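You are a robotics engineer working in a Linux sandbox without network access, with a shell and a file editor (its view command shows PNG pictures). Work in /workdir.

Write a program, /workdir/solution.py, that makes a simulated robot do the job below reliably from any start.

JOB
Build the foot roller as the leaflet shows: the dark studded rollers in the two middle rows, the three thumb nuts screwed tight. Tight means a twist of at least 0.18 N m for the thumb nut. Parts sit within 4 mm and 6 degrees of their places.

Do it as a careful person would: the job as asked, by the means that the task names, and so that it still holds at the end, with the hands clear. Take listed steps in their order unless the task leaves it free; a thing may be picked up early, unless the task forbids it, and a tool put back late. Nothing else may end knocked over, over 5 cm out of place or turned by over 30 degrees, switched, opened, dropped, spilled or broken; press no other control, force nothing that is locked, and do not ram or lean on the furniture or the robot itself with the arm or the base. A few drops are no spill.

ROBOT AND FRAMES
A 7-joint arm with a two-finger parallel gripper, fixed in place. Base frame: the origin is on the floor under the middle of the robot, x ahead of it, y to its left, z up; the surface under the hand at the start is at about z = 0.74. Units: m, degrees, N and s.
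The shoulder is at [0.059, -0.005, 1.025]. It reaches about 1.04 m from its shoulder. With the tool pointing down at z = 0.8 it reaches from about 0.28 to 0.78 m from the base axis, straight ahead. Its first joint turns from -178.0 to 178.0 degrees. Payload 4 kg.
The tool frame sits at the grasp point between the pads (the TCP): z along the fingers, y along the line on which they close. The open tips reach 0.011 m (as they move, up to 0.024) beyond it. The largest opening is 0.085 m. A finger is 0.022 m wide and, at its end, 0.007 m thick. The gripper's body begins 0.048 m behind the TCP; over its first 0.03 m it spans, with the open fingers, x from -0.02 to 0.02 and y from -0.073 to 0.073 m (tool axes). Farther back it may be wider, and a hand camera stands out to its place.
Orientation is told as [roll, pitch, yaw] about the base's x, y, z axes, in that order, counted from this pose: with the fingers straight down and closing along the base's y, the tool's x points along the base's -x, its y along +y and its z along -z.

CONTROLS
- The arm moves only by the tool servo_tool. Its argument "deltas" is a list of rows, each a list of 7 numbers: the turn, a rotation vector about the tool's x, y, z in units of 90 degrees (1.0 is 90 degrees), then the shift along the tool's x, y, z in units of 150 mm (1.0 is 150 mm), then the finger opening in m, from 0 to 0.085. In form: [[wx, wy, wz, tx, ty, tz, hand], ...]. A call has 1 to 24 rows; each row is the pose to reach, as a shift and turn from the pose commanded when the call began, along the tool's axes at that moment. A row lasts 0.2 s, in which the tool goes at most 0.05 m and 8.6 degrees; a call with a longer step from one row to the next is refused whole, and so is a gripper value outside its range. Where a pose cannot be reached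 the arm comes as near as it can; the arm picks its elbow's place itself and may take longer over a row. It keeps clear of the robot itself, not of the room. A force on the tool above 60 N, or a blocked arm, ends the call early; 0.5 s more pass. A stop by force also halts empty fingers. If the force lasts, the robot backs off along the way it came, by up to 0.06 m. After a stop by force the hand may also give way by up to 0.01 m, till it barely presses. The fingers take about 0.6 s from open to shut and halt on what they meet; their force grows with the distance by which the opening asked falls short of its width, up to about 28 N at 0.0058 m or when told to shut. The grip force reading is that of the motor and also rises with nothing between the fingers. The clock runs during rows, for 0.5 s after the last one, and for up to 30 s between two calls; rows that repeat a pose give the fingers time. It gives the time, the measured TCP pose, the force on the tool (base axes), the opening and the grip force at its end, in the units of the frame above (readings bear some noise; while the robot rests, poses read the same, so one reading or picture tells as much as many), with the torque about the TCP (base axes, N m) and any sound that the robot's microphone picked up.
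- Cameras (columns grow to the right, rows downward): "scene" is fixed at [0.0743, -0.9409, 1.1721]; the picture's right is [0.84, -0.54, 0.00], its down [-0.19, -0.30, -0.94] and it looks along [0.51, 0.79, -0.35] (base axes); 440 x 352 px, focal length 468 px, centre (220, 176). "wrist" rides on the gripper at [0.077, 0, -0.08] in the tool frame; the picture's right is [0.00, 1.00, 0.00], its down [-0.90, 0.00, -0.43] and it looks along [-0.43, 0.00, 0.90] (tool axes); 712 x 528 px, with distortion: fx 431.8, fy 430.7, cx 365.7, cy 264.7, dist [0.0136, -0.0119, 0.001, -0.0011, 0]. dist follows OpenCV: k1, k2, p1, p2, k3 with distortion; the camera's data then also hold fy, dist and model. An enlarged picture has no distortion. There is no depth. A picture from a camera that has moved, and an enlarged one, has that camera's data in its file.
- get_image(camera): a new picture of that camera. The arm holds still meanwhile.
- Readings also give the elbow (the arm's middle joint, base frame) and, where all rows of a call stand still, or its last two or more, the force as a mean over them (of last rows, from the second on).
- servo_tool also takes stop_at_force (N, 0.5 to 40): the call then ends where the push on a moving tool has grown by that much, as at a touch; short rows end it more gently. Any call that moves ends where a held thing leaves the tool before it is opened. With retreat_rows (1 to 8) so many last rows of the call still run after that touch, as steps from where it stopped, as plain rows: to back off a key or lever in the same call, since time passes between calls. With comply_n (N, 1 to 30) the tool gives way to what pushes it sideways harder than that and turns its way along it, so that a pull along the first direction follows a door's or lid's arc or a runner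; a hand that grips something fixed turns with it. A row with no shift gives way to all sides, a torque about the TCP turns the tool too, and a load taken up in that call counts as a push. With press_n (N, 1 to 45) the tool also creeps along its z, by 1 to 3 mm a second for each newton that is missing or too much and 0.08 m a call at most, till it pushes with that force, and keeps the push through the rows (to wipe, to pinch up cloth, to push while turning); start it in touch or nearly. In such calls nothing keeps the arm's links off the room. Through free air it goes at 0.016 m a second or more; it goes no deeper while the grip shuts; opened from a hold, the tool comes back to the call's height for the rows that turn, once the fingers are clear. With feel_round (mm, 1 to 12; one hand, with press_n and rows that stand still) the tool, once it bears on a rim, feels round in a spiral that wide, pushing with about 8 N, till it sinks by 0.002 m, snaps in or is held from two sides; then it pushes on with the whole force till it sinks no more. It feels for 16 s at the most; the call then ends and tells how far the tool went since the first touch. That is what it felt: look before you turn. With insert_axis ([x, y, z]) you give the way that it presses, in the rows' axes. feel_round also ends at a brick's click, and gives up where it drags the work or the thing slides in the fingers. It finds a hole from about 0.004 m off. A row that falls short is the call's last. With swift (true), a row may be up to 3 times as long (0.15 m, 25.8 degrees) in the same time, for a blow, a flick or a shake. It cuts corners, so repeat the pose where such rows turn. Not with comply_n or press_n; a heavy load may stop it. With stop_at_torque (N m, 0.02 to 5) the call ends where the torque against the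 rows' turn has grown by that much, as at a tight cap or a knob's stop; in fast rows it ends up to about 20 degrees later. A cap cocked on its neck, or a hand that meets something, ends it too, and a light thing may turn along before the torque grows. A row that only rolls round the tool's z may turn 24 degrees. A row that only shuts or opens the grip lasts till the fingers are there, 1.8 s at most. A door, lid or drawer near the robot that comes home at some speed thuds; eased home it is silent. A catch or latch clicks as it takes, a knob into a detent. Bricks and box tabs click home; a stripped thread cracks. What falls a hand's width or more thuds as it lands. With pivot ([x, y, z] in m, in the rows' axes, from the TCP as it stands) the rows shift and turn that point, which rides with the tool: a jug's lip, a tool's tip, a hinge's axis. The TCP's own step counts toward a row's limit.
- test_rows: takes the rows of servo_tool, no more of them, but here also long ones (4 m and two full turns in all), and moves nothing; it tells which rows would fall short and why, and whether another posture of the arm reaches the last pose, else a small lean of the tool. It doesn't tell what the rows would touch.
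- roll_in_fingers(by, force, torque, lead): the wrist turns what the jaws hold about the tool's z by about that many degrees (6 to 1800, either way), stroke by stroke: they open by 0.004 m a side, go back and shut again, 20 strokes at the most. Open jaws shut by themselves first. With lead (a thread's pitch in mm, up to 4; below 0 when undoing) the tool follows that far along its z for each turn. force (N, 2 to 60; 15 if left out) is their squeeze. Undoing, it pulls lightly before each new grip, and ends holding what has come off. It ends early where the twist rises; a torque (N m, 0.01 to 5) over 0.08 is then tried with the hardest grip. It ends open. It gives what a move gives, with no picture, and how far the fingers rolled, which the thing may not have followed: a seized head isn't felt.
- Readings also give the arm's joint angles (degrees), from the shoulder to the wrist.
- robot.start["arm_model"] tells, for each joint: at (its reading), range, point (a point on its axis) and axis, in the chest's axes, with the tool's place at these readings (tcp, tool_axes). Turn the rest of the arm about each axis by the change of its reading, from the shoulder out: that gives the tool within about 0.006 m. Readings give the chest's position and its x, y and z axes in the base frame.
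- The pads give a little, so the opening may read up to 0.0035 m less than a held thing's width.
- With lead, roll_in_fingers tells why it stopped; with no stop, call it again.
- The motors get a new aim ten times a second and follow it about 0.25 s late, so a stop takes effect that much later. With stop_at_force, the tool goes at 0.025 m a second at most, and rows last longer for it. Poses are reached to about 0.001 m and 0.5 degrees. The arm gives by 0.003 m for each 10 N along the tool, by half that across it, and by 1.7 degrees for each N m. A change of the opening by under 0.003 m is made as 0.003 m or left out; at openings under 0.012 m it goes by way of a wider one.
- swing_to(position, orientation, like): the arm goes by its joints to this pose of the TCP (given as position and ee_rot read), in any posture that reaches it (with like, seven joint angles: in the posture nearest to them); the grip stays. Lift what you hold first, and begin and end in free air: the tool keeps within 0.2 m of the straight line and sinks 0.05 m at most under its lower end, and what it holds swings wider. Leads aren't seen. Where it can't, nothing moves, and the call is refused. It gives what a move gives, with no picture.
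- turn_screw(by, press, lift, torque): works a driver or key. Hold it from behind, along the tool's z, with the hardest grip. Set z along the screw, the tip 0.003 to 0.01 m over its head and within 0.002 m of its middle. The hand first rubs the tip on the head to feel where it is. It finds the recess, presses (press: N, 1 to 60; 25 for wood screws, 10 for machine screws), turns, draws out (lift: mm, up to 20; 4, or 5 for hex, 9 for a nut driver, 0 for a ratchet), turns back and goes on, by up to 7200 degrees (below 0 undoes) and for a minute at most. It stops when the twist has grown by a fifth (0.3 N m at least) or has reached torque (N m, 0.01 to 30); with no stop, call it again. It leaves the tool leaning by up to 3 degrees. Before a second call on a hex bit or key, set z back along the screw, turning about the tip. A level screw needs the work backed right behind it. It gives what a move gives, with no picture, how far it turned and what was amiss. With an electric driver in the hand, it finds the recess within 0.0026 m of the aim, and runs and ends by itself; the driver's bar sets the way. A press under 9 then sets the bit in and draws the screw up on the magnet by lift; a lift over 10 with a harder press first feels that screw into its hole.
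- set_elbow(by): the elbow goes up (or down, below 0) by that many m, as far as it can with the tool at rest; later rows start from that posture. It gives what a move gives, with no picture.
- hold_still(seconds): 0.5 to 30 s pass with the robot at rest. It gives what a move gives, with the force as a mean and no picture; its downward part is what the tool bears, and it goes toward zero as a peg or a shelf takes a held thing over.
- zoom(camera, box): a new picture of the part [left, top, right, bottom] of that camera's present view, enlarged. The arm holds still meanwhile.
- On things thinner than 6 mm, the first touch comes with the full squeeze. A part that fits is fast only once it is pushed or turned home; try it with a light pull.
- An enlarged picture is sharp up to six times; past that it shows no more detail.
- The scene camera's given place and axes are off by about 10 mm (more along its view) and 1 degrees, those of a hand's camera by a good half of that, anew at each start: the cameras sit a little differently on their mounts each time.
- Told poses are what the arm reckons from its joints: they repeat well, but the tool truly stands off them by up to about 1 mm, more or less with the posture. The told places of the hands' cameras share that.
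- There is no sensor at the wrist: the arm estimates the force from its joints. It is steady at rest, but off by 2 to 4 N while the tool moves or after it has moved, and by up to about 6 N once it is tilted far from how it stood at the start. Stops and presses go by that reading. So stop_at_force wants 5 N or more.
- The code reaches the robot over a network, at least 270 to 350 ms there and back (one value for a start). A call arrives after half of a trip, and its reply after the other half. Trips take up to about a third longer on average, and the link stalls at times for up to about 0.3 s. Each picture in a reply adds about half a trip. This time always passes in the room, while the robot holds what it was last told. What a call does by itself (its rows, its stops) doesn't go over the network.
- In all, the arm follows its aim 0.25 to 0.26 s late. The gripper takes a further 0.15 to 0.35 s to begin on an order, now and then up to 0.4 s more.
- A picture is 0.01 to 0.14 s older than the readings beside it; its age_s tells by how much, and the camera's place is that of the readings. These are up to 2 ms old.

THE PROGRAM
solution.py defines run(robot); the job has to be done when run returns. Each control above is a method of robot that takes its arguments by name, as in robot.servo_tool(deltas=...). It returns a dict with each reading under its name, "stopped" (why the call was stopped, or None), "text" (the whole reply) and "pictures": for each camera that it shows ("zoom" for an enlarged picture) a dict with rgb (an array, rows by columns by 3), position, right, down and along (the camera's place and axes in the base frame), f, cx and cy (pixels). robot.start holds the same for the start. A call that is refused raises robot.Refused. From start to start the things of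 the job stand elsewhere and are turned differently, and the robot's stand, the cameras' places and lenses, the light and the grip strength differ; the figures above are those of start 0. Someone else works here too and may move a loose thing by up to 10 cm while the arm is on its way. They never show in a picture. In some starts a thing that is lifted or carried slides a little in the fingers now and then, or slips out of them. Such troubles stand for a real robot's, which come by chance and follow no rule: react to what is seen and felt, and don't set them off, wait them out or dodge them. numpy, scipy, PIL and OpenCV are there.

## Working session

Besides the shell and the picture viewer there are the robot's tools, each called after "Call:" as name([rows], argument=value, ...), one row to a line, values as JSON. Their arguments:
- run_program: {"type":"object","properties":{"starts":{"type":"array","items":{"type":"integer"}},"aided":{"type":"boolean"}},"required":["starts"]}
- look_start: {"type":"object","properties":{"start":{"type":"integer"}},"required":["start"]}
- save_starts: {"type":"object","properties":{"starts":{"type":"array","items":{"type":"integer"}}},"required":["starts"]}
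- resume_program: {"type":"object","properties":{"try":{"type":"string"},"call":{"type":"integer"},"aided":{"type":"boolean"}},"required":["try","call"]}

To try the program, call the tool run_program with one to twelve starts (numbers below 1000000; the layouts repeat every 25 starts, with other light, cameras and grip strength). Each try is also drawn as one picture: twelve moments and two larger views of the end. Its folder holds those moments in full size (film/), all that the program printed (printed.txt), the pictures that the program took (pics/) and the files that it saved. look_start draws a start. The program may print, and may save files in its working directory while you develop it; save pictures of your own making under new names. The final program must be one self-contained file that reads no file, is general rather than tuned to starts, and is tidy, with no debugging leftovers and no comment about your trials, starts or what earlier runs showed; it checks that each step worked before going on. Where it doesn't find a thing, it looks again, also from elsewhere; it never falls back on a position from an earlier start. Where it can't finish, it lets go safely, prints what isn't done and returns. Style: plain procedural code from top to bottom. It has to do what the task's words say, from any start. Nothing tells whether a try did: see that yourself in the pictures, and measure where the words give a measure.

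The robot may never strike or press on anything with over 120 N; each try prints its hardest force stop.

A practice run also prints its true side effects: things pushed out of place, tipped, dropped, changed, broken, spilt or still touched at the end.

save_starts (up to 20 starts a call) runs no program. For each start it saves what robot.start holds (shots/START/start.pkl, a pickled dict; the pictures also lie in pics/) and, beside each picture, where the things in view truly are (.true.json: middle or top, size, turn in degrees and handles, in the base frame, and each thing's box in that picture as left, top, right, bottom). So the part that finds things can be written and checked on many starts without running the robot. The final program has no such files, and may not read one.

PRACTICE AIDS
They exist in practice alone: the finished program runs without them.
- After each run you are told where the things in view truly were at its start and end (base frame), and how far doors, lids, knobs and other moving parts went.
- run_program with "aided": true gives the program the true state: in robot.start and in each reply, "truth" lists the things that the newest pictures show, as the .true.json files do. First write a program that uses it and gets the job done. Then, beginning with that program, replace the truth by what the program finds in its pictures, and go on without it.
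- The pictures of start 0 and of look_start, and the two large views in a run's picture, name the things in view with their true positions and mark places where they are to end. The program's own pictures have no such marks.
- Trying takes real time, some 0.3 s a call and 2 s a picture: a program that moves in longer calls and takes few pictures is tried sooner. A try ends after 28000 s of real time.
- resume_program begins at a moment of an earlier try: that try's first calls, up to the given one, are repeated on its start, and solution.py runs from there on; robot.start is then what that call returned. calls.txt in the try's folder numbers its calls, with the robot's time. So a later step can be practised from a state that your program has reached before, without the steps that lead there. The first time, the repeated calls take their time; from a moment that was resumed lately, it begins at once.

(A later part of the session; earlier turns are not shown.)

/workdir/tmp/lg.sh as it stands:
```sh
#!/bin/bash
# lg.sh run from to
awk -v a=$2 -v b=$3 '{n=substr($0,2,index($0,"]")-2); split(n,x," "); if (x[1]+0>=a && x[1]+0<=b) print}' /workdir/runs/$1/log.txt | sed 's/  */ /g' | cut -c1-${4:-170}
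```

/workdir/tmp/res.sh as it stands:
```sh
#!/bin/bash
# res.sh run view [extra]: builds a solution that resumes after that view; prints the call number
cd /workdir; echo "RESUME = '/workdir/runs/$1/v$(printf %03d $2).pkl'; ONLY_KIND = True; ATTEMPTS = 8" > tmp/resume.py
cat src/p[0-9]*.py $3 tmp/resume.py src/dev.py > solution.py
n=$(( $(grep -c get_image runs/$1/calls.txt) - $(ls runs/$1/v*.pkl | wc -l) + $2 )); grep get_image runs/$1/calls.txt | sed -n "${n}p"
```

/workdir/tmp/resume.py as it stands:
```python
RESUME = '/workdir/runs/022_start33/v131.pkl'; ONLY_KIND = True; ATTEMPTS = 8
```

Call:
run_program(starts=[48,49,50,51,52,53,54,55,56,57,58,59], aided=true)

```text
start 48: the program ran to its end; ended at 1914 s after 699 calls; force stops 0; side effects: none; picture: runs/036_start48/film.png
truly, at the start (base frame, m): foot roller frame middle [0.64, -0.1, 0.774], turned -90.0 degrees; ribbed roller middle [0.552, 0.254, 0.762], turned -90.0 degrees; ribbed roller middle [0.614, 0.126, 0.762], turned -90.0 degrees; studded roller middle [0.552, 0.126, 0.762], turned -90.0 degrees; studded roller middle [0.676, 0.254, 0.762], turned -90.0 degrees; studded roller middle [0.676, 0.126, 0.762], turned -90.0 degrees; studded roller middle [0.738, 0.126, 0.762], turned -90.0 degrees; ribbed roller middle [0.614, 0.254, 0.762], turned -90.0 degrees; ribbed roller middle [0.738, 0.254, 0.762], turned -90.0 degrees; cover rail middle [0.49, -0.302, 0.75], turned 2.0 degrees; cover rail middle [0.645, -0.352, 0.762], turned -90.0 degrees; cover rail middle [0.645, -0.404, 0.762], turned -90.0 degrees; thumb nut middle [0.462, -0.509, 0.748], turned 126.0 degrees; thumb nut middle [0.725, -0.565, 0.748], turned 112.0 degrees; thumb nut middle [0.881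, -0.364, 0.748], turned 68.0 degrees; roller tray middle [0.645, 0.19, 0.748], turned -90.0 degrees
truly, at the end (base frame, m): foot roller frame middle [0.64, -0.1, 0.774], turned -90.0 degrees; ribbed roller middle [0.563, -0.16, 0.773], turned -90.0 degrees; ribbed roller middle [0.561, -0.041, 0.773], turned -90.0 degrees; studded roller middle [0.615, -0.16, 0.773], turned -90.0 degrees; studded roller middle [0.667, -0.16, 0.773], turned -90.0 degrees; studded roller middle [0.614, -0.041, 0.773], turned -90.0 degrees; studded roller middle [0.665, -0.041, 0.773], turned -90.0 degrees; ribbed roller middle [0.719, -0.16, 0.773], turned -90.0 degrees; ribbed roller middle [0.718, -0.042, 0.773], turned -90.0 degrees; cover rail middle [0.639, 0.018, 0.789], turned 90.0 degrees; cover rail middle [0.64, -0.1, 0.789], turned -90.0 degrees; cover rail middle [0.64, -0.219, 0.789], turned -90.0 degrees; thumb nut middle [0.64, -0.1, 0.807], turned 105.0 degrees; thumb nut middle [0.64, -0.219, 0.807], turned 27.0 degrees; thumb nut middle [0.64, 0.018, 0.807], turned 47.0 degrees; foot roller leaflet middle [0.877, -0.1, 0.873], turned -90.0 degrees
The foot roller is built.
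notes: insert@302 travel@589 insert@589 | pics 80 calls 699 cpu 102

start 49: the program ran to its end; ended at 1749 s after 648 calls; force stops 0; side effects: none; picture: runs/036_start49/film.png
truly, at the start (base frame, m): foot roller frame middle [0.629, -0.103, 0.774], turned -87.0 degrees; ribbed roller middle [0.552, 0.254, 0.762], turned -90.0 degrees; ribbed roller middle [0.614, 0.126, 0.762], turned -90.0 degrees; studded roller middle [0.552, 0.126, 0.762], turned -90.0 degrees; studded roller middle [0.676, 0.254, 0.762], turned -90.0 degrees; studded roller middle [0.676, 0.126, 0.762], turned -90.0 degrees; studded roller middle [0.738, 0.126, 0.762], turned -90.0 degrees; ribbed roller middle [0.614, 0.254, 0.762], turned -90.0 degrees; ribbed roller middle [0.738, 0.254, 0.762], turned -90.0 degrees; cover rail middle [0.645, -0.3, 0.762], turned -90.0 degrees; cover rail middle [0.645, -0.352, 0.762], turned -90.0 degrees; cover rail middle [0.645, -0.404, 0.762], turned -90.0 degrees; thumb nut middle [0.436, -0.456, 0.748], turned 140.0 degrees; thumb nut middle [0.755, -0.476, 0.754], turned -119.0 degrees; thumb nut middle [0.886, -0.373, 0.748], turned -151.0 degrees
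truly, at the end (base frame, m): foot roller frame middle [0.63, -0.103, 0.774], turned -87.0 degrees; ribbed roller middle [0.555, -0.166, 0.773], turned -87.0 degrees; ribbed roller middle [0.549, -0.048, 0.773], turned -87.0 degrees; studded roller middle [0.601, -0.046, 0.773], turned -87.0 degrees; studded roller middle [0.659, -0.161, 0.773], turned -87.0 degrees; studded roller middle [0.653, -0.044, 0.773], turned -87.0 degrees; studded roller middle [0.607, -0.164, 0.773], turned -87.0 degrees; ribbed roller middle [0.711, -0.158, 0.773], turned -87.0 degrees; ribbed roller middle [0.705, -0.041, 0.773], turned -87.0 degrees; cover rail middle [0.623, 0.015, 0.789], turned -87.0 degrees; cover rail middle [0.63, -0.103, 0.789], turned -87.0 degrees; cover rail middle [0.636, -0.221, 0.789], turned -87.0 degrees; thumb nut middle [0.636, -0.221, 0.807], turned 119.0 degrees; thumb nut middle [0.63, -0.103, 0.807], turned -141.0 degrees; thumb nut middle [0.623, 0.015, 0.807], turned -178.0 degrees; foot roller leaflet middle [0.877, -0.1, 0.873], turned -90.0 degrees
The foot roller is built.
notes: pick@215 | pics 67 calls 648 cpu 80

start 50: the program ran to its end; ended at 1618 s after 576 calls; force stops 0; side effects: none; picture: runs/036_start50/film.png
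truly, at the start (base frame, m): foot roller frame middle [0.645, -0.098, 0.774], turned -88.0 degrees; ribbed roller middle [0.549, 0.252, 0.762], turned -89.0 degrees; ribbed roller middle [0.615, 0.125, 0.762], turned -88.0 degrees; studded roller middle [0.553, 0.123, 0.762], turned -88.0 degrees; studded roller middle [0.674, 0.255, 0.762], turned -88.0 degrees; studded roller middle [0.677, 0.127, 0.762], turned -88.0 degrees; studded roller middle [0.739, 0.128, 0.762], turned -88.0 degrees; ribbed roller middle [0.612, 0.253, 0.762], turned -88.0 degrees; ribbed roller middle [0.736, 0.256, 0.762], turned -88.0 degrees; cover rail middle [0.658, -0.3, 0.762], turned -88.0 degrees; cover rail middle [0.659, -0.352, 0.762], turned -88.0 degrees; cover rail middle [0.661, -0.404, 0.762], turned -88.0 degrees; thumb nut middle [0.434, -0.505, 0.748], turned 40.0 degrees; thumb nut middle [0.616, -0.584, 0.748], turned 17.0 degrees; thumb nut middle [0.724, -0.451, 0.754], turned -155.0 degrees
truly, at the end (base frame, m): foot roller frame middle [0.645, -0.097, 0.774], turned -88.0 degrees; ribbed roller middle [0.569, -0.159, 0.773], turned -88.0 degrees; ribbed roller middle [0.565, -0.04, 0.773], turned -88.0 degrees; studded roller middle [0.617, -0.039, 0.773], turned -88.0 degrees; studded roller middle [0.673, -0.156, 0.773], turned -88.0 degrees; studded roller middle [0.67, -0.038, 0.773], turned -88.0 degrees; studded roller middle [0.621, -0.157, 0.773], turned -88.0 degrees; ribbed roller middle [0.725, -0.154, 0.773], turned -88.0 degrees; ribbed roller middle [0.721, -0.036, 0.773], turned -88.0 degrees; cover rail middle [0.641, 0.022, 0.789], turned -88.0 degrees; cover rail middle [0.645, -0.097, 0.789], turned -88.0 degrees; cover rail middle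 [0.649, -0.215, 0.789], turned -88.0 degrees; thumb nut middle [0.645, -0.097, 0.807], turned 60.0 degrees; thumb nut middle [0.648, -0.216, 0.807], turned -5.0 degrees; thumb nut middle [0.641, 0.021, 0.807], turned -176.0 degrees; foot roller leaflet middle [0.885, -0.094, 0.873], turned -88.0 degrees
The foot roller is built.
notes:  | pics 56 calls 576 cpu 58

start 51: the program ran to its end; ended at 1593 s after 578 calls; force stops 0; side effects: none; picture: runs/036_start51/film.png
truly, at the start (base frame, m): foot roller frame middle [0.615, -0.197, 0.774], turned -85.0 degrees; ribbed roller middle [0.552, 0.154, 0.762], turned -90.0 degrees; ribbed roller middle [0.614, 0.026, 0.762], turned -90.0 degrees; studded roller middle [0.552, 0.026, 0.762], turned -90.0 degrees; studded roller middle [0.676, 0.154, 0.762], turned -90.0 degrees; studded roller middle [0.676, 0.026, 0.762], turned -90.0 degrees; studded roller middle [0.738, 0.026, 0.762], turned -90.0 degrees; ribbed roller middle [0.614, 0.154, 0.762], turned -90.0 degrees; ribbed roller middle [0.738, 0.154, 0.762], turned -90.0 degrees; cover rail middle [0.645, -0.4, 0.762], turned -90.0 degrees; cover rail middle [0.645, -0.452, 0.762], turned -90.0 degrees; cover rail middle [0.645, -0.504, 0.762], turned -90.0 degrees; thumb nut middle [0.457, -0.518, 0.748], turned 102.0 degrees; thumb nut middle [0.44, -0.318, 0.748], turned 115.0 degrees; thumb nut middle [0.76, -0.678, 0.748], turned 77.0 degrees; cover rail tray middle [0.644, -0.49, 0.748], turned -90.0 degrees
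truly, at the end (base frame, m): foot roller frame middle [0.615, -0.197, 0.774], turned -85.0 degrees; ribbed roller middle [0.543, -0.263, 0.773], turned -85.0 degrees; ribbed roller middle [0.532, -0.146, 0.773], turned -85.0 degrees; studded roller middle [0.584, -0.141, 0.773], turned -85.0 degrees; studded roller middle [0.647, -0.254, 0.773], turned -85.0 degrees; studded roller middle [0.636, -0.137, 0.773], turned -85.0 degrees; studded roller middle [0.595, -0.259, 0.773], turned -85.0 degrees; ribbed roller middle [0.699, -0.249, 0.773], turned -85.0 degrees; ribbed roller middle [0.688, -0.132, 0.773], turned -85.0 degrees; cover rail middle [0.605, -0.078, 0.789], turned -85.0 degrees; cover rail middle [0.616, -0.197, 0.789], turned -85.0 degrees; cover rail middle [0.626, -0.315, 0.789], turned -85.0 degrees; thumb nut middle [0.615, -0.197, 0.807], turned 82.0 degrees; thumb nut middle [0.605, -0.079, 0.807], turned 93.0 degrees; thumb nut middle [0.626, -0.315, 0.807], turned 53.0 degrees; roller tray middle [0.645, 0.09, 0.748], turned -90.0 degrees
The foot roller is built.
notes:  | pics 56 calls 578 cpu 58

start 52: the program ran to its end; ended at 1692 s after 591 calls; force stops 0; side effects: none; picture: runs/036_start52/film.png
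truly, at the start (base frame, m): foot roller frame middle [0.64, -0.049, 0.774], turned -86.0 degrees; ribbed roller middle [0.552, 0.304, 0.762], turned -90.0 degrees; ribbed roller middle [0.614, 0.176, 0.762], turned -90.0 degrees; studded roller middle [0.552, 0.176, 0.762], turned -90.0 degrees; studded roller middle [0.676, 0.304, 0.762], turned -90.0 degrees; studded roller middle [0.676, 0.176, 0.762], turned -90.0 degrees; studded roller middle [0.738, 0.176, 0.762], turned -90.0 degrees; ribbed roller middle [0.614, 0.304, 0.762], turned -90.0 degrees; ribbed roller middle [0.738, 0.304, 0.762], turned -90.0 degrees; cover rail middle [0.645, -0.25, 0.762], turned -90.0 degrees; cover rail middle [0.645, -0.302, 0.762], turned -90.0 degrees; cover rail middle [0.645, -0.354, 0.762], turned -90.0 degrees; thumb nut middle [0.399, -0.198, 0.748], turned 55.0 degrees; thumb nut middle [0.467, -0.15, 0.748], turned 101.0 degrees; thumb nut middle [0.837, -0.412, 0.748], turned -67.0 degrees; roller tray middle [0.645, 0.24, 0.748], turned -90.0 degrees
truly, at the end (base frame, m): foot roller frame middle [0.639, -0.049, 0.774], turned -86.0 degrees; ribbed roller middle [0.567, -0.113, 0.773], turned -86.0 degrees; ribbed roller middle [0.557, 0.005, 0.773], turned -85.0 degrees; studded roller middle [0.61, 0.008, 0.773], turned -86.0 degrees; studded roller middle [0.67, -0.106, 0.773], turned -86.0 degrees; studded roller middle [0.661, 0.012, 0.773], turned -86.0 degrees; studded roller middle [0.618, -0.11, 0.773], turned -85.0 degrees; ribbed roller middle [0.722, -0.102, 0.773], turned -86.0 degrees; ribbed roller middle [0.713, 0.016, 0.773], turned -85.0 degrees; cover rail middle [0.631, 0.069, 0.789], turned -86.0 degrees; cover rail middle [0.639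, -0.049, 0.789], turned -86.0 degrees; cover rail middle [0.648, -0.167, 0.789], turned -86.0 degrees; thumb nut middle [0.639, -0.049, 0.807], turned 34.0 degrees; thumb nut middle [0.63, 0.069, 0.807], turned 83.0 degrees; thumb nut middle [0.648, -0.167, 0.807], turned -87.0 degrees; foot roller leaflet middle [0.877, -0.05, 0.873], turned -90.0 degrees
The foot roller is built.
notes:  | pics 56 calls 591 cpu 60

start 53: the program ran to its end; ended at 1615 s after 613 calls; force stops 0; side effects: none; picture: runs/036_start53/film.png
truly, at the start (base frame, m): foot roller frame middle [0.64, -0.1, 0.774], turned -90.0 degrees; ribbed roller middle [0.552, 0.254, 0.762], turned -90.0 degrees; ribbed roller middle [0.614, 0.126, 0.762], turned -90.0 degrees; studded roller middle [0.552, 0.126, 0.762], turned -90.0 degrees; studded roller middle [0.676, 0.254, 0.762], turned -90.0 degrees; studded roller middle [0.676, 0.126, 0.762], turned -90.0 degrees; studded roller middle [0.738, 0.126, 0.762], turned -90.0 degrees; ribbed roller middle [0.614, 0.254, 0.762], turned -90.0 degrees; ribbed roller middle [0.738, 0.254, 0.762], turned -90.0 degrees; cover rail middle [0.47, -0.212, 0.75], turned 7.0 degrees; cover rail middle [0.645, -0.352, 0.762], turned -90.0 degrees; cover rail middle [0.645, -0.404, 0.762], turned -90.0 degrees; thumb nut middle [0.596, -0.576, 0.748], turned -126.0 degrees; roller tray middle [0.645, 0.19, 0.748], turned -90.0 degrees
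truly, at the end (base frame, m): foot roller frame middle [0.64, -0.1, 0.774], turned -90.0 degrees; ribbed roller middle [0.563, -0.16, 0.773], turned -90.0 degrees; ribbed roller middle [0.563, -0.041, 0.773], turned -90.0 degrees; studded roller middle [0.615, -0.16, 0.773], turned -90.0 degrees; studded roller middle [0.667, -0.16, 0.773], turned -90.0 degrees; studded roller middle [0.615, -0.041, 0.773], turned -90.0 degrees; studded roller middle [0.666, -0.042, 0.773], turned -90.0 degrees; ribbed roller middle [0.719, -0.159, 0.773], turned -90.0 degrees; ribbed roller middle [0.718, -0.041, 0.773], turned -90.0 degrees; cover rail middle [0.639, 0.018, 0.789], turned -90.0 degrees; cover rail middle [0.64, -0.1, 0.789], turned -90.0 degrees; cover rail middle [0.64, -0.218, 0.789], turned -90.0 degrees; thumb nut middle [0.641, -0.219, 0.807], turned -144.0 degrees; thumb nut middle [0.64, 0.018, 0.807], turned 119.0 degrees; thumb nut middle [0.64, -0.1, 0.807], turned 152.0 degrees; foot roller leaflet middle [0.878, -0.1, 0.873], turned -90.0 degrees
The foot roller is built.
notes:  | pics 58 calls 613 cpu 60

start 54: the program ran to its end; ended at 1855 s after 705 calls; force stops 0; side effects: none; picture: runs/036_start54/film.png
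truly, at the start (base frame, m): foot roller frame middle [0.648, -0.139, 0.774], turned -90.0 degrees; ribbed roller middle [0.552, 0.204, 0.762], turned -90.0 degrees; ribbed roller middle [0.614, 0.076, 0.762], turned -90.0 degrees; studded roller middle [0.552, 0.076, 0.762], turned -90.0 degrees; studded roller middle [0.676, 0.204, 0.762], turned -90.0 degrees; studded roller middle [0.676, 0.076, 0.762], turned -90.0 degrees; studded roller middle [0.738, 0.076, 0.762], turned -90.0 degrees; ribbed roller middle [0.614, 0.204, 0.762], turned -90.0 degrees; ribbed roller middle [0.738, 0.204, 0.762], turned -90.0 degrees; cover rail middle [0.645, -0.35, 0.762], turned -90.0 degrees; cover rail middle [0.645, -0.402, 0.762], turned -90.0 degrees; cover rail middle [0.645, -0.454, 0.762], turned -90.0 degrees; thumb nut middle [0.488, -0.411, 0.748], turned 96.0 degrees; thumb nut middle [0.393, -0.174, 0.748], turned -148.0 degrees; thumb nut middle [0.858, -0.438, 0.748], turned 67.0 degrees; roller tray middle [0.645, 0.14, 0.748], turned -90.0 degrees
truly, at the end (base frame, m): foot roller frame middle [0.648, -0.139, 0.774], turned -90.0 degrees; ribbed roller middle [0.57, -0.198, 0.773], turned -90.0 degrees; ribbed roller middle [0.569, -0.081, 0.773], turned -90.0 degrees; studded roller middle [0.623, -0.199, 0.773], turned -90.0 degrees; studded roller middle [0.675, -0.198, 0.773], turned -90.0 degrees; studded roller middle [0.622, -0.08, 0.773], turned -90.0 degrees; studded roller middle [0.674, -0.08, 0.773], turned -90.0 degrees; ribbed roller middle [0.727, -0.199, 0.773], turned -90.0 degrees; ribbed roller middle [0.726, -0.08, 0.773], turned -90.0 degrees; cover rail middle [0.648, -0.021, 0.789], turned -90.0 degrees; cover rail middle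 [0.648, -0.139, 0.789], turned -90.0 degrees; cover rail middle [0.649, -0.258, 0.789], turned -90.0 degrees; thumb nut middle [0.648, -0.139, 0.807], turned 73.0 degrees; thumb nut middle [0.648, -0.021, 0.807], turned -160.0 degrees; thumb nut middle [0.648, -0.258, 0.807], turned 43.0 degrees; foot roller leaflet middle [0.877, -0.15, 0.873], turned -90.0 degrees
The foot roller is built.
notes: travel@145 insert@145 pick@456 | pics 82 calls 705 cpu 96

start 55: the program ran to its end; ended at 2196 s after 853 calls; force stops 0; side effects: none; picture: runs/036_start55/film.png
truly, at the start (base frame, m): foot roller frame middle [0.624, -0.098, 0.774], turned -90.0 degrees; ribbed roller middle [0.552, 0.254, 0.762], turned -90.0 degrees; ribbed roller middle [0.614, 0.126, 0.762], turned -90.0 degrees; studded roller middle [0.552, 0.126, 0.762], turned -90.0 degrees; studded roller middle [0.676, 0.254, 0.762], turned -90.0 degrees; studded roller middle [0.676, 0.126, 0.762], turned -90.0 degrees; studded roller middle [0.738, 0.126, 0.762], turned -90.0 degrees; ribbed roller middle [0.614, 0.254, 0.762], turned -90.0 degrees; ribbed roller middle [0.738, 0.254, 0.762], turned -90.0 degrees; cover rail middle [0.645, -0.3, 0.762], turned -90.0 degrees; cover rail middle [0.645, -0.352, 0.762], turned -90.0 degrees; cover rail middle [0.645, -0.404, 0.762], turned -90.0 degrees; thumb nut middle [0.431, -0.393, 0.748], turned 158.0 degrees; thumb nut middle [0.738, -0.561, 0.748], turned 64.0 degrees; thumb nut middle [0.831, -0.456, 0.748], turned 91.0 degrees; cover rail tray middle [0.645, -0.39, 0.748], turned -90.0 degrees
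truly, at the end (base frame, m): foot roller frame middle [0.624, -0.098, 0.774], turned -90.0 degrees; ribbed roller middle [0.547, -0.159, 0.773], turned -90.0 degrees; ribbed roller middle [0.547, -0.039, 0.773], turned -90.0 degrees; studded roller middle [0.598, -0.04, 0.773], turned -90.0 degrees; studded roller middle [0.651, -0.158, 0.773], turned -90.0 degrees; studded roller middle [0.65, -0.04, 0.773], turned -90.0 degrees; studded roller middle [0.598, -0.159, 0.773], turned -90.0 degrees; ribbed roller middle [0.703, -0.157, 0.773], turned -90.0 degrees; ribbed roller middle [0.703, -0.039, 0.773], turned -90.0 degrees; cover rail middle [0.624, 0.02, 0.789], turned -90.0 degrees; cover rail middle [0.625, -0.216, 0.789], turned 90.0 degrees; cover rail middle [0.624, -0.098, 0.789], turned -90.0 degrees; thumb nut middle [0.624, 0.02, 0.807], turned 133.0 degrees; thumb nut middle [0.625, -0.217, 0.807], turned 37.0 degrees; thumb nut middle [0.624, -0.098, 0.807], turned 71.0 degrees; foot roller leaflet middle [0.877, -0.1, 0.873], turned -90.0 degrees
The foot roller is built.
notes: pick@107 pick@348 travel@437 insert@437 plan_grasp@476 plan_grasp@501 pick@564 | pics 112 calls 853 cpu 185

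start 56: the program ran to its end; ended at 1590 s after 591 calls; force stops 0; side effects: none; picture: runs/036_start56/film.png
truly, at the start (base frame, m): foot roller frame middle [0.628, -0.149, 0.774], turned -91.0 degrees; ribbed roller middle [0.552, 0.204, 0.762], turned -90.0 degrees; ribbed roller middle [0.614, 0.076, 0.762], turned -90.0 degrees; studded roller middle [0.552, 0.076, 0.762], turned -90.0 degrees; studded roller middle [0.676, 0.204, 0.762], turned -90.0 degrees; studded roller middle [0.676, 0.076, 0.762], turned -90.0 degrees; studded roller middle [0.738, 0.076, 0.762], turned -90.0 degrees; ribbed roller middle [0.614, 0.204, 0.762], turned -90.0 degrees; ribbed roller middle [0.738, 0.204, 0.762], turned -90.0 degrees; cover rail middle [0.65, -0.602, 0.75], turned 92.0 degrees; cover rail middle [0.645, -0.402, 0.762], turned -90.0 degrees; cover rail middle [0.645, -0.454, 0.762], turned -90.0 degrees; thumb nut middle [0.443, -0.504, 0.748], turned 125.0 degrees; thumb nut middle [0.57, -0.341, 0.755], turned 158.0 degrees; thumb nut middle [0.823, -0.408, 0.748], turned -35.0 degrees; cover rail tray middle [0.645, -0.44, 0.748], turned -90.0 degrees
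truly, at the end (base frame, m): foot roller frame middle [0.628, -0.149, 0.774], turned -91.0 degrees; ribbed roller middle [0.549, -0.207, 0.773], turned -91.0 degrees; ribbed roller middle [0.551, -0.089, 0.773], turned -91.0 degrees; studded roller middle [0.603, -0.09, 0.773], turned -91.0 degrees; studded roller middle [0.654, -0.209, 0.773], turned -91.0 degrees; studded roller middle [0.656, -0.09, 0.773], turned -91.0 degrees; studded roller middle [0.601, -0.208, 0.773], turned -91.0 degrees; ribbed roller middle [0.706, -0.209, 0.773], turned -91.0 degrees; ribbed roller middle [0.708, -0.091, 0.773], turned -91.0 degrees; cover rail middle [0.627, -0.268, 0.789], turned 89.0 degrees; cover rail middle [0.63, -0.03, 0.789], turned -91.0 degrees; cover rail middle [0.629, -0.149, 0.789], turned -91.0 degrees; thumb nut middle [0.626, -0.267, 0.807], turned 94.0 degrees; thumb nut middle [0.63, -0.03, 0.807], turned 129.0 degrees; thumb nut middle [0.628, -0.149, 0.807], turned -57.0 degrees; foot roller leaflet middle [0.878, -0.15, 0.873], turned -90.0 degrees
The foot roller is built.
notes:  | pics 58 calls 591 cpu 62

start 57: the program ran to its end; ended at 1717 s after 622 calls; force stops 0; side effects: none; picture: runs/036_start57/film.png
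truly, at the start (base frame, m): foot roller frame middle [0.609, -0.149, 0.774], turned -85.0 degrees; ribbed roller middle [0.552, 0.204, 0.762], turned -90.0 degrees; ribbed roller middle [0.614, 0.076, 0.762], turned -90.0 degrees; studded roller middle [0.552, 0.076, 0.762], turned -90.0 degrees; studded roller middle [0.676, 0.204, 0.762], turned -90.0 degrees; studded roller middle [0.676, 0.076, 0.762], turned -90.0 degrees; studded roller middle [0.738, 0.076, 0.762], turned -90.0 degrees; ribbed roller middle [0.614, 0.204, 0.762], turned -90.0 degrees; ribbed roller middle [0.738, 0.204, 0.762], turned -90.0 degrees; cover rail middle [0.645, -0.35, 0.762], turned -90.0 degrees; cover rail middle [0.645, -0.402, 0.762], turned -90.0 degrees; cover rail middle [0.645, -0.454, 0.762], turned -90.0 degrees; thumb nut middle [0.381, -0.185, 0.748], turned 112.0 degrees; thumb nut middle [0.687, -0.521, 0.754], turned 14.0 degrees; thumb nut middle [0.758, -0.529, 0.754], turned -178.0 degrees
truly, at the end (base frame, m): foot roller frame middle [0.609, -0.149, 0.774], turned -85.0 degrees; ribbed roller middle [0.537, -0.215, 0.773], turned -85.0 degrees; ribbed roller middle [0.527, -0.097, 0.773], turned -85.0 degrees; studded roller middle [0.579, -0.093, 0.773], turned -86.0 degrees; studded roller middle [0.641, -0.206, 0.773], turned -85.0 degrees; studded roller middle [0.631, -0.088, 0.773], turned -85.0 degrees; studded roller middle [0.589, -0.21, 0.773], turned -85.0 degrees; ribbed roller middle [0.693, -0.202, 0.773], turned -85.0 degrees; ribbed roller middle [0.683, -0.084, 0.773], turned -85.0 degrees; cover rail middle [0.599, -0.03, 0.789], turned -85.0 degrees; cover rail middle [0.609, -0.148, 0.789], turned -85.0 degrees; cover rail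 middle [0.62, -0.267, 0.789], turned -85.0 degrees; thumb nut middle [0.6, -0.031, 0.807], turned 87.0 degrees; thumb nut middle [0.609, -0.149, 0.807], turned -13.0 degrees; thumb nut middle [0.619, -0.267, 0.807], turned 155.0 degrees; foot roller leaflet middle [0.877, -0.15, 0.873], turned -90.0 degrees
The foot roller is built.
notes: pick@198 | pics 67 calls 622 cpu 77

start 58: the program ran to its end; ended at 2107 s after 803 calls; force stops 0; side effects: none; picture: runs/036_start58/film.png
truly, at the start (base frame, m): foot roller frame middle [0.64, -0.1, 0.774], turned -90.0 degrees; ribbed roller middle [0.552, 0.254, 0.762], turned -90.0 degrees; ribbed roller middle [0.614, 0.126, 0.762], turned -90.0 degrees; studded roller middle [0.552, 0.126, 0.762], turned -90.0 degrees; studded roller middle [0.676, 0.254, 0.762], turned -90.0 degrees; studded roller middle [0.676, 0.126, 0.762], turned -90.0 degrees; studded roller middle [0.738, 0.126, 0.762], turned -90.0 degrees; ribbed roller middle [0.614, 0.254, 0.762], turned -90.0 degrees; ribbed roller middle [0.738, 0.254, 0.762], turned -90.0 degrees; cover rail middle [0.645, -0.3, 0.762], turned -90.0 degrees; cover rail middle [0.645, -0.352, 0.762], turned -90.0 degrees; cover rail middle [0.645, -0.404, 0.762], turned -90.0 degrees; thumb nut middle [0.386, -0.241, 0.748], turned 74.0 degrees; thumb nut middle [0.726, -0.489, 0.754], turned -26.0 degrees; thumb nut middle [0.76, -0.573, 0.748], turned -67.0 degrees; roller tray middle [0.645, 0.19, 0.748], turned -90.0 degrees
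truly, at the end (base frame, m): foot roller frame middle [0.64, -0.1, 0.774], turned -90.0 degrees; ribbed roller middle [0.562, -0.16, 0.773], turned -90.0 degrees; ribbed roller middle [0.563, -0.041, 0.773], turned -90.0 degrees; studded roller middle [0.615, -0.041, 0.773], turned -90.0 degrees; studded roller middle [0.666, -0.159, 0.773], turned -90.0 degrees; studded roller middle [0.666, -0.041, 0.773], turned -90.0 degrees; studded roller middle [0.615, -0.159, 0.773], turned -90.0 degrees; ribbed roller middle [0.719, -0.16, 0.773], turned -90.0 degrees; ribbed roller middle [0.718, -0.041, 0.773], turned -90.0 degrees; cover rail middle [0.64, 0.019, 0.789], turned -90.0 degrees; cover rail middle [0.64, -0.1, 0.789], turned -90.0 degrees; cover rail middle [0.64, -0.218, 0.789], turned -90.0 degrees; thumb nut middle [0.64, 0.019, 0.807], turned 81.0 degrees; thumb nut middle [0.64, -0.1, 0.807], turned -42.0 degrees; thumb nut middle [0.64, -0.218, 0.807], turned -89.0 degrees; foot roller leaflet middle [0.878, -0.1, 0.873], turned -90.0 degrees
The foot roller is built.
notes: pick@404 travel@459 insert@459 pick@516 travel@638 insert@638 | pics 101 calls 803 cpu 113

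start 59: the program ran to its end; ended at 1625 s after 591 calls; force stops 0; side effects: none; picture: runs/036_start59/film.png
truly, at the start (base frame, m): foot roller frame middle [0.636, -0.097, 0.774], turned -87.0 degrees; ribbed roller middle [0.552, 0.254, 0.762], turned -90.0 degrees; ribbed roller middle [0.614, 0.126, 0.762], turned -90.0 degrees; studded roller middle [0.552, 0.126, 0.762], turned -90.0 degrees; studded roller middle [0.676, 0.254, 0.762], turned -90.0 degrees; studded roller middle [0.676, 0.126, 0.762], turned -90.0 degrees; studded roller middle [0.738, 0.126, 0.762], turned -90.0 degrees; ribbed roller middle [0.614, 0.254, 0.762], turned -90.0 degrees; ribbed roller middle [0.738, 0.254, 0.762], turned -90.0 degrees; cover rail middle [0.645, -0.3, 0.762], turned -90.0 degrees; cover rail middle [0.645, -0.352, 0.762], turned -90.0 degrees; cover rail middle [0.645, -0.404, 0.762], turned -90.0 degrees; thumb nut middle [0.656, -0.57, 0.748], turned 13.0 degrees; thumb nut middle [0.852, -0.359, 0.748], turned -8.0 degrees; thumb nut middle [0.898, -0.417, 0.748], turned 95.0 degrees; roller tray middle [0.645, 0.19, 0.748], turned -90.0 degrees
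truly, at the end (base frame, m): foot roller frame middle [0.636, -0.097, 0.774], turned -87.0 degrees; ribbed roller middle [0.561, -0.16, 0.773], turned -87.0 degrees; ribbed roller middle [0.555, -0.042, 0.773], turned -87.0 degrees; studded roller middle [0.607, -0.039, 0.773], turned -87.0 degrees; studded roller middle [0.665, -0.155, 0.773], turned -87.0 degrees; studded roller middle [0.659, -0.037, 0.773], turned -87.0 degrees; studded roller middle [0.614, -0.158, 0.773], turned -87.0 degrees; ribbed roller middle [0.718, -0.153, 0.773], turned -87.0 degrees; ribbed roller middle [0.712, -0.035, 0.773], turned -87.0 degrees; cover rail middle [0.63, 0.022, 0.789], turned -87.0 degrees; cover rail middle [0.637, -0.097, 0.789], turned -87.0 degrees; cover rail middle [0.642, -0.215, 0.789], turned -87.0 degrees; thumb nut middle [0.642, -0.215, 0.807], turned -10.0 degrees; thumb nut middle [0.63, 0.021, 0.807], turned -28.0 degrees; thumb nut middle [0.636, -0.097, 0.807], turned 75.0 degrees; foot roller leaflet middle [0.878, -0.1, 0.873], turned -90.0 degrees
The foot roller is built.
notes:  | pics 56 calls 591 cpu 61
```

```bash
cd /workdir; for s in 48 49 54 55 57 58; do echo "== $s"; tmp/lg.sh 036_start$s 0 99999 175 | grep -B1 "False\|SOUND\|examine\|drag None" | grep -v "^--\|survey\|see_frame\|build_in\|press\|put_aside" | head -24; done; cat tmp/nuts.py; python tmp/nuts.py 036_start{48..59}
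```

```text
== 48
[299 568] see_again True v36 [ 489.7 -302.4 749.9] err [-0.3 -0.4 -0.1] (tilt 0 yaw 2.0) tool [ 486.8 -216.9 801.5] y-88 l20 j[-54. 52. -30. 85. 8. 59. 119.] 
[302 576] insert False [ 486.3 -217.7 811.1] y-88 l20 j[-54. 51. -30. 85. 7. 60. 120.] off [-150.8 -321.4 0.9] 
[346 674] examine None v46 at [ 430. -205.] -> rai[ 430.6 -201.3 748.7] ax[ 0. 100. 0.] zz1.00 m0.80/0.80 err [ 0.6 -0.3 -1.3] (tilt 0 yaw 0.0) cpu15
[589 1517] STOP servo_tool in row 12: the held thing left the [0.666, -0.3547, 0.8549] [1.2, 0.5, 1.0] 0.0
[589 1517] travel False [ 633. -215.3 856.8] y144 l44 at [ 666. -355. 855.2] y144 l44 
[589 1517] insert False [ 666. -355. 855.2] y144 l44 j[-23. 44. 8. 98. -11. -6. 2.] off [ 33.3 -139.7 22.7] 
[628 1595] examine None v76 at [ 654. -401.] -> nut[ 657.8 -402.8 754.5] ax[ 0. 2. 100.] zz1.00 m0.72/0.72 err [-0.2 -0.8 0.5] (tilt 0 yaw 48.0) cpu8
== 49
[215 405] STOP servo_tool in row 6: the held thing left the [0.7388, 0.2506, 0.8122] [0.7, 1.8, -1.7] 0.0067
[215 405] pick False w 0.0067 [739. 250.9 812.4] y-90 l15 firm True 
[255 494] examine None v37 at [738. 257.] -> rib[739.5 256.5 762. ] ax[ 0. 100. 0.] zz1.00 m0.56/0.53 err [0.5 0.5 0. ] (tilt 23 yaw -90.0) 
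== 54
[145 281] STOP servo_tool in row 4: the held thing left the [0.6758, 0.1521, 0.8587] [-0.2, 0.9, 0.5] 0.0
[145 281] travel False [ 674.6 -198.8 818.7] y-90 l0 at [675.9 152.1 858.7] y-90 l0 
[145 281] insert False [675.9 152.1 858.7] y-90 l0 j[ 6. 55. -20. 55. 17. 72. 67.] off [350.9 0.5 68.6] 
[184 369] examine None v31 at [675. 180.] -> stu[676. 182.1 762.4] ax[ 1. 100. -0.] zz1.00 m0.50/0.46 err [-0. 0.1 0.4] (tilt 6 yaw -90.0) 
[456 854] STOP servo_tool in row 6: the held thing left the [0.3937, -0.1741, 0.799] [-1.8, 1.6, 1.4] 0.0
[456 854] pick False w 0.0 [ 393.8 -174.2 799. ] y174 l0 firm True 
[496 932] examine None v67 at [ 395. -177.] -> nut[ 393.9 -176.6 748.6] ax[ -0. 2. 100.] zz1.00 m0.66/0.66 err [-0.1 -0.6 0.6] (tilt 0 yaw -143.0) cpu9
== 55
[107 213] STOP servo_tool in row 5: the held thing left the [0.7389, 0.1259, 0.8077] [0.5, -1.7, 1.5] 0.0
[107 213] pick False w 0.0 [738.7 125.7 807.9] y-90 l0 firm True 
[147 300] examine None v28 at [738. 124.] -> stu[738.1 126.1 762.9] ax[ -1. 100. 0.] zz1.00 m0.52/0.47 err [1.1 0.1 0.9] (tilt 7 yaw -89.0) 
[348 652] STOP servo_tool in row 6: the held thing left the [0.6411, -0.3007, 0.8233] [-0.3, -1.0, 0.8] 0.0
[348 652] pick False w 0.0 [ 640.9 -300.7 823.4] y-180 l20 firm True 
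[387 728] examine None v57 at [ 647. -303.] -> rai[ 645.9 -302.1 762.5] ax[100. 1. -0.] zz1.00 m0.83/0.81 err [ 0.9 -1.1 0.5] (tilt 0 yaw -89.0) cpu16
[437 829] STOP servo_tool in row 10: the held thing left the [0.6287, -0.1918, 0.8573] [0.3, -0.3, 1.0] 0.0
[437 829] travel False [621.8 -99.3 851. ] y-180 l20 at [ 628.5 -191.8 857.4] y-180 l20 
[437 829] insert False [ 628.5 -191.8 857.4] y-180 l20 j[-15. 39. 13. 93. -29. 34. 46.] off [ 6.2 -92.5 46.4] 
[476 904] examine None v71 at [ 633. -247.] -> rai[ 635.1 -238.8 750.6] ax[-100. -0. -0.] zz0.22 m0.82/0.62 err [-0.9 1.2 1.6] (tilt 90 yaw 87.0) cpu15
[512 992] drag None [ 563.3 -255.3 821.1] y-172 l20 
[550 1068] examine None v84 at [ 570. -247.] -> rai[ 571.3 -248.8 749.4] ax[100. -0. 1.] zz-0.04 m0.77/0.73 err [-0.7 -0.8 0.4] (tilt 90 yaw -91.0) cpu13
[555 1089] see_again True v85 [ 571.3 -248.9 749.6] err [-0.7 -0.9 0.6] (tilt 90 yaw -91.0) tool [ 480.3 -250.8 806. ] y180 l2 j[-10. 45. 37. 96. -36. 52. 62.] 
[564 1103] pick False w 0.02 [ 481.3 -250. 816. ] y180 l2 firm False 
[609 1203] examine None v95 at [ 423. -198.] -> rai[ 422.8 -199.3 749.3] ax[ -0. 100. -0.] zz1.00 m0.82/0.82 err [ 0.8 -0.3 -0.7] (tilt 0 yaw 0.0) cpu15
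== 57
[193 369] --- ribbed [78. 59.5 33. ]
[198 379] see_again False v27 [738.3 203.5 762. ] err [ 0.3 88.5 0. ] (tilt 12 yaw -91.0) tool [738.7 199.9 812.4] y-90 l15 j[ 3. 68. -26. 38. 9. 72. 75.] 
[198 379] pick False w 0.0421 [738.7 199.9 812.4] y-90 l15 firm True 
[236 466] examine None v37 at [738. 117.] -> rib[738.4 115.3 762.1] ax[ 1. 100. -0.] zz1.00 m0.55/0.52 err [0.4 0.3 0.1] (tilt 12 yaw -91.0) 
== 58
[394 720] see_again True v45 [ 386.8 -241.3 748.9] err [ 0.8 -0.3 0.9] (tilt 0 yaw 74.0) tool [ 386.6 -240.7 798.3] y171 l0 j[-36. 34. 0. 113. 0. 33. 28.] 
[404 736] pick False w 0.0 [ 386.2 -241.5 768.3] y171 l0 firm True 
[444 813] examine None v55 at [ 367. -149.] -> nut[ 368.3 -151.5 747.5] ax[ -1. 1. 100.] zz1.00 m0.63/0.63 err [ 0.3 0.5 -0.5] (tilt 0 yaw 74.0) cpu10
[459 852] STOP servo_tool in row 12: the held thing left the [0.527, -0.0504, 0.8553] [-0.8, -1.8, -0.9] 0.0
[459 852] travel False [640.7 19.5 857.4] y153 l0 at [527.8 -50.4 855.8] y153 l0 
[459 852] insert False [527.8 -50.4 855.8] y153 l0 j[ -2. 34. 7. 98. -5. 48. -16.] off [-112.8 -69.8 22.3] 
[498 930] examine None v66 at [ 514. -135.] -> nut[ 514.9 -133.2 749.3] ax[ 3. -0. -100.] zz-1.00 m0.60/0.58 err [-0.1 -0.2 1.3] (tilt 180 yaw -52.0) cpu9
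[509 972] see_again True v68 [ 514.7 -133.3 749.9] err [-0.3 -0.3 1.9] (tilt 180 yaw -52.0) tool [ 503.9 -135.4 799.6] y-174 l50 j[-83. 82. -71. 140. -28. -48. 100.] 
[516 984] pick False w 0.0259 [ 503.6 -134.7 800. ] y-175 l50 firm False 
[561 1086] examine None v78 at [ 437. -149.] -> nut[ 435.6 -149.1 752.4] ax[ -4. 100. -1.] zz-0.01 m0.43/0.43 err [ 0.6 -0.1 -0.6] (tilt 90 yaw -179.0) cpu9
[638 1427] STOP servo_tool in row 9: the held thing left the [0.6852, -0.3354, 0.8563] [-0.2, 0.2, -2.3] 0.0
[638 1427] travel False [633.3 -96.3 859.7] y153 l44 at [ 685.7 -335.8 857.3] y153 l44 
[638 1427] insert False [ 685.7 -335.8 857.3] y153 l44 j[-31. 45. -4. 96. -6. -5. 10.] off [ 52.5 -239.6 21.6] 
[677 1502] examine None v93 at [ 696. -373.] -> nut[ 692. -371.3 756.8] ax[-43. 2. 90.] zz0.90 m0.63/0.63 err [ 1. -0.3 -0.2] (tilt 27 yaw -21.0) cpu8
import re,sys
for run in sys.argv[1:]:
    out=[];kind=None
    for ln in open(f'/workdir/runs/{run}/log.txt'):
        if m:=re.search(r'--- (\w+)',ln): kind=m[1];rolls=[]
        if kind!='nut': continue
        if m:=re.search(r'see_held.*yaw (\S+)\)',ln): y0=float(m[1])
        if m:=re.search(r'roll: (None|the).*? (\d+)\.\d \[',ln): rolls.append(('' if m[1]=='None' else 'R')+m[2])
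        if m:=re.search(r'sits_right.*yaw (\S+)\)',ln): out.append(f"{(y0-float(m[1])+180)%360-180:.0f} ({' '.join(r for r in rolls if r!='720')})")
    print(run,' | '.join(out))
036_start48 22 (R12 R2) | 22 (R2 R1) | 21 (R12 R2)
036_start49 27 (R2 R9) | 23 (R2 R1) | 21 (R2 R1)
036_start50 22 (R683 R1) | 21 (R11 R1) | 24 (R11 R2)
036_start51 21 (R17 R2) | 22 (R12 R2) | 23 (R2 R1)
036_start52 20 (R11 R1) | 22 (R13 45 R15) | 21 (R11 45 R16)
036_start53 21 (R2 R1) | 22 (R2 R9) | 18 (R2 R2)
036_start54 22 (R2 R1) | 22 (R2 R1) | 24 (R2 R15)
036_start55 25 (R11 R1) | 21 (R2 R1) | 28 (R2 R1)
036_start56 36 (R11 R2) | 21 (R11 R1) | 29 (R1 R1)
036_start57 23 (R2 R1) | 27 (R2 R20) | 26 (R2 R1)
036_start58 24 (R2 R2) | 21 (R2 R2) | 23 (R11 R2)
036_start59 20 (R2 R1) | 20 (R2 R1) | 22 (R2 R19)
```

```bash
cd /workdir; tmp/res.sh 035_start42 192
```

```text
1209 2767.6 s get_image
```

Call:
resume_program(try="035_start42", call=1209, aided=true)

```text
start 42: the program ran to its end; ended at 3761 s after 473 calls; force stops 0; side effects: none; picture: runs/037_start42/film.png
truly, at the start (base frame, m): foot roller frame middle [0.64, -0.05, 0.774], turned -90.0 degrees; ribbed roller middle [0.552, 0.304, 0.762], turned -90.0 degrees; ribbed roller middle [0.614, 0.176, 0.762], turned -90.0 degrees; studded roller middle [0.552, 0.176, 0.762], turned -90.0 degrees; studded roller middle [0.676, 0.304, 0.762], turned -90.0 degrees; studded roller middle [0.676, 0.176, 0.762], turned -90.0 degrees; studded roller middle [0.738, 0.176, 0.762], turned -90.0 degrees; ribbed roller middle [0.614, 0.304, 0.762], turned -90.0 degrees; ribbed roller middle [0.738, 0.304, 0.762], turned -90.0 degrees; cover rail middle [0.481, -0.211, 0.75], turned -9.0 degrees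; cover rail middle [0.645, -0.302, 0.762], turned -90.0 degrees; cover rail middle [0.645, -0.354, 0.762], turned -90.0 degrees; thumb nut middle [0.472, -0.361, 0.748], turned -11.0 degrees; thumb nut middle [0.625, -0.246, 0.754], turned -147.0 degrees; thumb nut middle [0.835, -0.335, 0.748], turned -124.0 degrees; roller tray middle [0.645, 0.24, 0.748], turned -90.0 degrees
truly, at the end (base frame, m): foot roller frame middle [0.641, -0.05, 0.774], turned -90.0 degrees; ribbed roller middle [0.562, -0.11, 0.773], turned -90.0 degrees; ribbed roller middle [0.563, 0.009, 0.773], turned -90.0 degrees; studded roller middle [0.614, 0.009, 0.773], turned -90.0 degrees; studded roller middle [0.666, -0.109, 0.773], turned -90.0 degrees; studded roller middle [0.667, 0.008, 0.773], turned -90.0 degrees; studded roller middle [0.615, -0.109, 0.773], turned -90.0 degrees; ribbed roller middle [0.719, -0.109, 0.773], turned -90.0 degrees; ribbed roller middle [0.719, 0.009, 0.773], turned -90.0 degrees; cover rail middle [0.641, 0.068, 0.789], turned -90.0 degrees; cover rail middle [0.641, -0.05, 0.789], turned -90.0 degrees; cover rail middle [0.641, -0.168, 0.789], turned -90.0 degrees; thumb nut middle [0.641, -0.05, 0.807], turned -33.0 degrees; thumb nut middle [0.64, 0.068, 0.807], turned -154.0 degrees; thumb nut middle [0.695, -0.117, 0.767], turned -90.0 degrees; foot roller leaflet middle [0.877, -0.05, 0.873], turned -90.0 degrees
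left: ['nut'] []
notes: pick@49 plan_grasp@89 plan_grasp@152 plan_grasp@205 pick@271 pick@324 pick@377 pick@430 | pics 95 calls 473 cpu 119
```

```bash
cd /workdir; tmp/lg.sh 037_start42 0 999 190 | grep -v "survey\|take_stock\|build_in\|---\|see_frame\|put_aside\|press" | head -40
```

```text
[ 37 2836] examine None v10 at [ 689. -107.] -> nut[ 692.3 -108.3 766.5] ax[100. -1. 8.] zz0.08 m0.51/0.46 err [ 0.3 -1.3 -0.5] (tilt 90 yaw -90.0) cpu10
[ 42 2855] see_again True v11 [ 692.3 -108.4 766.9] err [ 0.3 -1.4 -0.1] (tilt 90 yaw -90.0) tool [ 682.5 -108.8 827.8] y180 l41 j[ 3. 44. 25. 110. -121. 27. 125.] 
[ 49 2867] STOP servo_tool in row 5: the held thing left the [0.6822, -0.1086, 0.814] [0.6, 0.3, 0.7] 0.0
[ 49 2867] pick False w 0.0 [ 682.2 -108.6 814. ] y180 l41 firm False 
[ 89 2942] examine None v21 at [ 689. -135.] -> nut[ 691.4 -134.7 766.8] ax[100. 1. 8.] zz0.08 m0.50/0.46 err [ 0.4 -0.7 -0.2] (tilt 90 yaw 90.0) cpu9
[ 89 2942] plan_grasp None None 
[ 89 2942] plan_drag [ 692.1 -136.6 807.7] y90 l0 way [ 0.1 21. -0.1] 
[100 2977] STOP servo_tool in row 8: the force on the tool ch [0.6929, -0.1306, 0.8034] [0.6, -0.8, 0.3] 0.0
[105 2986] STOP servo_tool in row 8: the force on the tool ch [0.6925, -0.1257, 0.8034] [-0.3, -0.5, 2.2] 0.0
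[110 2996] STOP servo_tool in row 7: the force on the tool ch [0.6924, -0.1207, 0.8032] [1.0, 0.9, 2.1] 0.0
[114 3004] drag None [ 691.6 -109.9 842.3] y90 l0 
[152 3078] examine None v31 at [ 689. -121.] -> nut[ 692.7 -122.1 767.1] ax[100. 0. 7.] zz0.07 m0.51/0.47 err [ 0.7 -1.1 0.1] (tilt 90 yaw 90.0) cpu9
[152 3078] plan_grasp None None 
[152 3078] plan_drag [ 693.5 -124. 808.1] y90 l0 way [ 0. 10.3 -0. ] 
[163 3113] STOP servo_tool in row 8: the force on the tool ch [0.6938, -0.1188, 0.8033] [-0.2, -0.7, 1.9] 0.0
[167 3122] drag None [ 694.1 -108.1 842.1] y90 l0 
[205 3196] examine None v41 at [ 696. -121.] -> nut[ 693.7 -123.5 766.7] ax[100. 0. 4.] zz0.04 m0.47/0.44 err [ 0.7 -0.5 -0.3] (tilt 90 yaw 91.0) cpu10
[205 3196] plan_grasp None None 
[205 3196] plan_drag [ 691.8 -121.6 807.6] y90 l0 way [ 0. 11.3 -0. ] 
[211 3222] STOP servo_tool in row 8: the force on the tool ch [0.6925, -0.1207, 0.8033] [-0.8, -1.0, 2.1] 0.0
[216 3232] STOP servo_tool in row 7: the force on the tool ch [0.6916, -0.1155, 0.8034] [-0.4, -2.8, 2.0] 0.0
[220 3240] drag None [ 691.5 -104.9 842. ] y90 l0 
[258 3312] examine None v51 at [ 689. -107.] -> nut[ 694.6 -109.5 766.5] ax[100. -1. 8.] zz0.08 m0.48/0.45 err [ 0.6 -1.5 -0.5] (tilt 90 yaw -90.0) cpu9
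[263 3329] see_again True v52 [ 694.6 -109.5 766.9] err [ 0.6 -1.5 -0.1] (tilt 90 yaw -90.0) tool [ 682.4 -109.4 827.3] y180 l41 j[ 4. 45. 28. 110. -120. 30. 122.] 
[271 3343] STOP servo_tool in row 5: the held thing left the [0.6832, -0.11, 0.813] [-1.6, -1.3, -0.1] 0.0
[271 3343] pick False w 0.0 [ 683.2 -110. 813. ] y180 l41 firm False 
[311 3420] examine None v62 at [ 696. -114.] -> nut[ 694.8 -112. 766.5] ax[100. -0. 7.] zz0.07 m0.47/0.45 err [-0.2 -1. -0.5] (tilt 90 yaw -90.0) cpu10
[316 3438] see_again True v63 [ 695.1 -112.3 766.9] err [ 0.1 -1.3 -0.1] (tilt 90 yaw -90.0) tool [ 683.7 -112.4 827.6] y180 l41 j[ 1. 44. 24. 110. -121. 27. 125.] 
[324 3453] STOP servo_tool in row 4: the held thing left the [0.6834, -0.1123, 0.8134] [-2.5, 0.5, 0.0] 0.0
[324 3453] pick False w 0.0 [ 683.4 -112.3 813.4] y180 l41 firm False 
[364 3528] examine None v73 at [ 696. -114.] -> nut[ 695. -114.7 766.2] ax[100. -1. 5.] zz0.05 m0.45/0.43 err [ 0. -0.7 -0.8] (tilt 90 yaw -90.0) cpu10
[369 3546] see_again True v74 [ 695. -114.7 766.2] err [ 0. -0.7 -0.8] (tilt 90 yaw -90.0) tool [ 683.2 -114.6 827.8] y-180 l41 j[ 1. 44. 24. 109. -119. 27. 123.] 
[377 3561] STOP servo_tool in row 4: the held thing left the [0.6834, -0.1132, 0.8084] [-0.2, 0.5, 0.5] 0.0
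[377 3561] pick False w 0.0 [ 683.4 -113.2 808.4] y180 l41 firm False 
[417 3635] examine None v84 at [ 696. -114.] -> nut[ 695.3 -114.5 766.7] ax[100. 0. 5.] zz0.05 m0.45/0.42 err [ 0.3 -0.5 -0.3] (tilt 90 yaw -90.0) cpu9
[422 3653] see_again True v85 [ 695.3 -114.5 766.7] err [ 0.3 -0.5 -0.3] (tilt 90 yaw -90.0) tool [ 683. -114.5 827.9] y-180 l41 j[ 1. 44. 24. 109. -119. 27. 124.] 
[430 3667] STOP servo_tool in row 5: the held thing left the [0.6838, -0.1146, 0.8152] [-0.5, -0.1, 0.0] 0.0
[430 3667] pick False w 0.0 [ 683.8 -114.6 815.2] y180 l41 firm False 
[470 3744] examine None v95 at [ 696. -121.] -> nut[ 695.6 -118.3 766.1] ax[100. -1. 6.] zz0.06 m0.45/0.43 err [ 0.6 -1.3 -0.9] (tilt 90 yaw -90.0) cpu10
```

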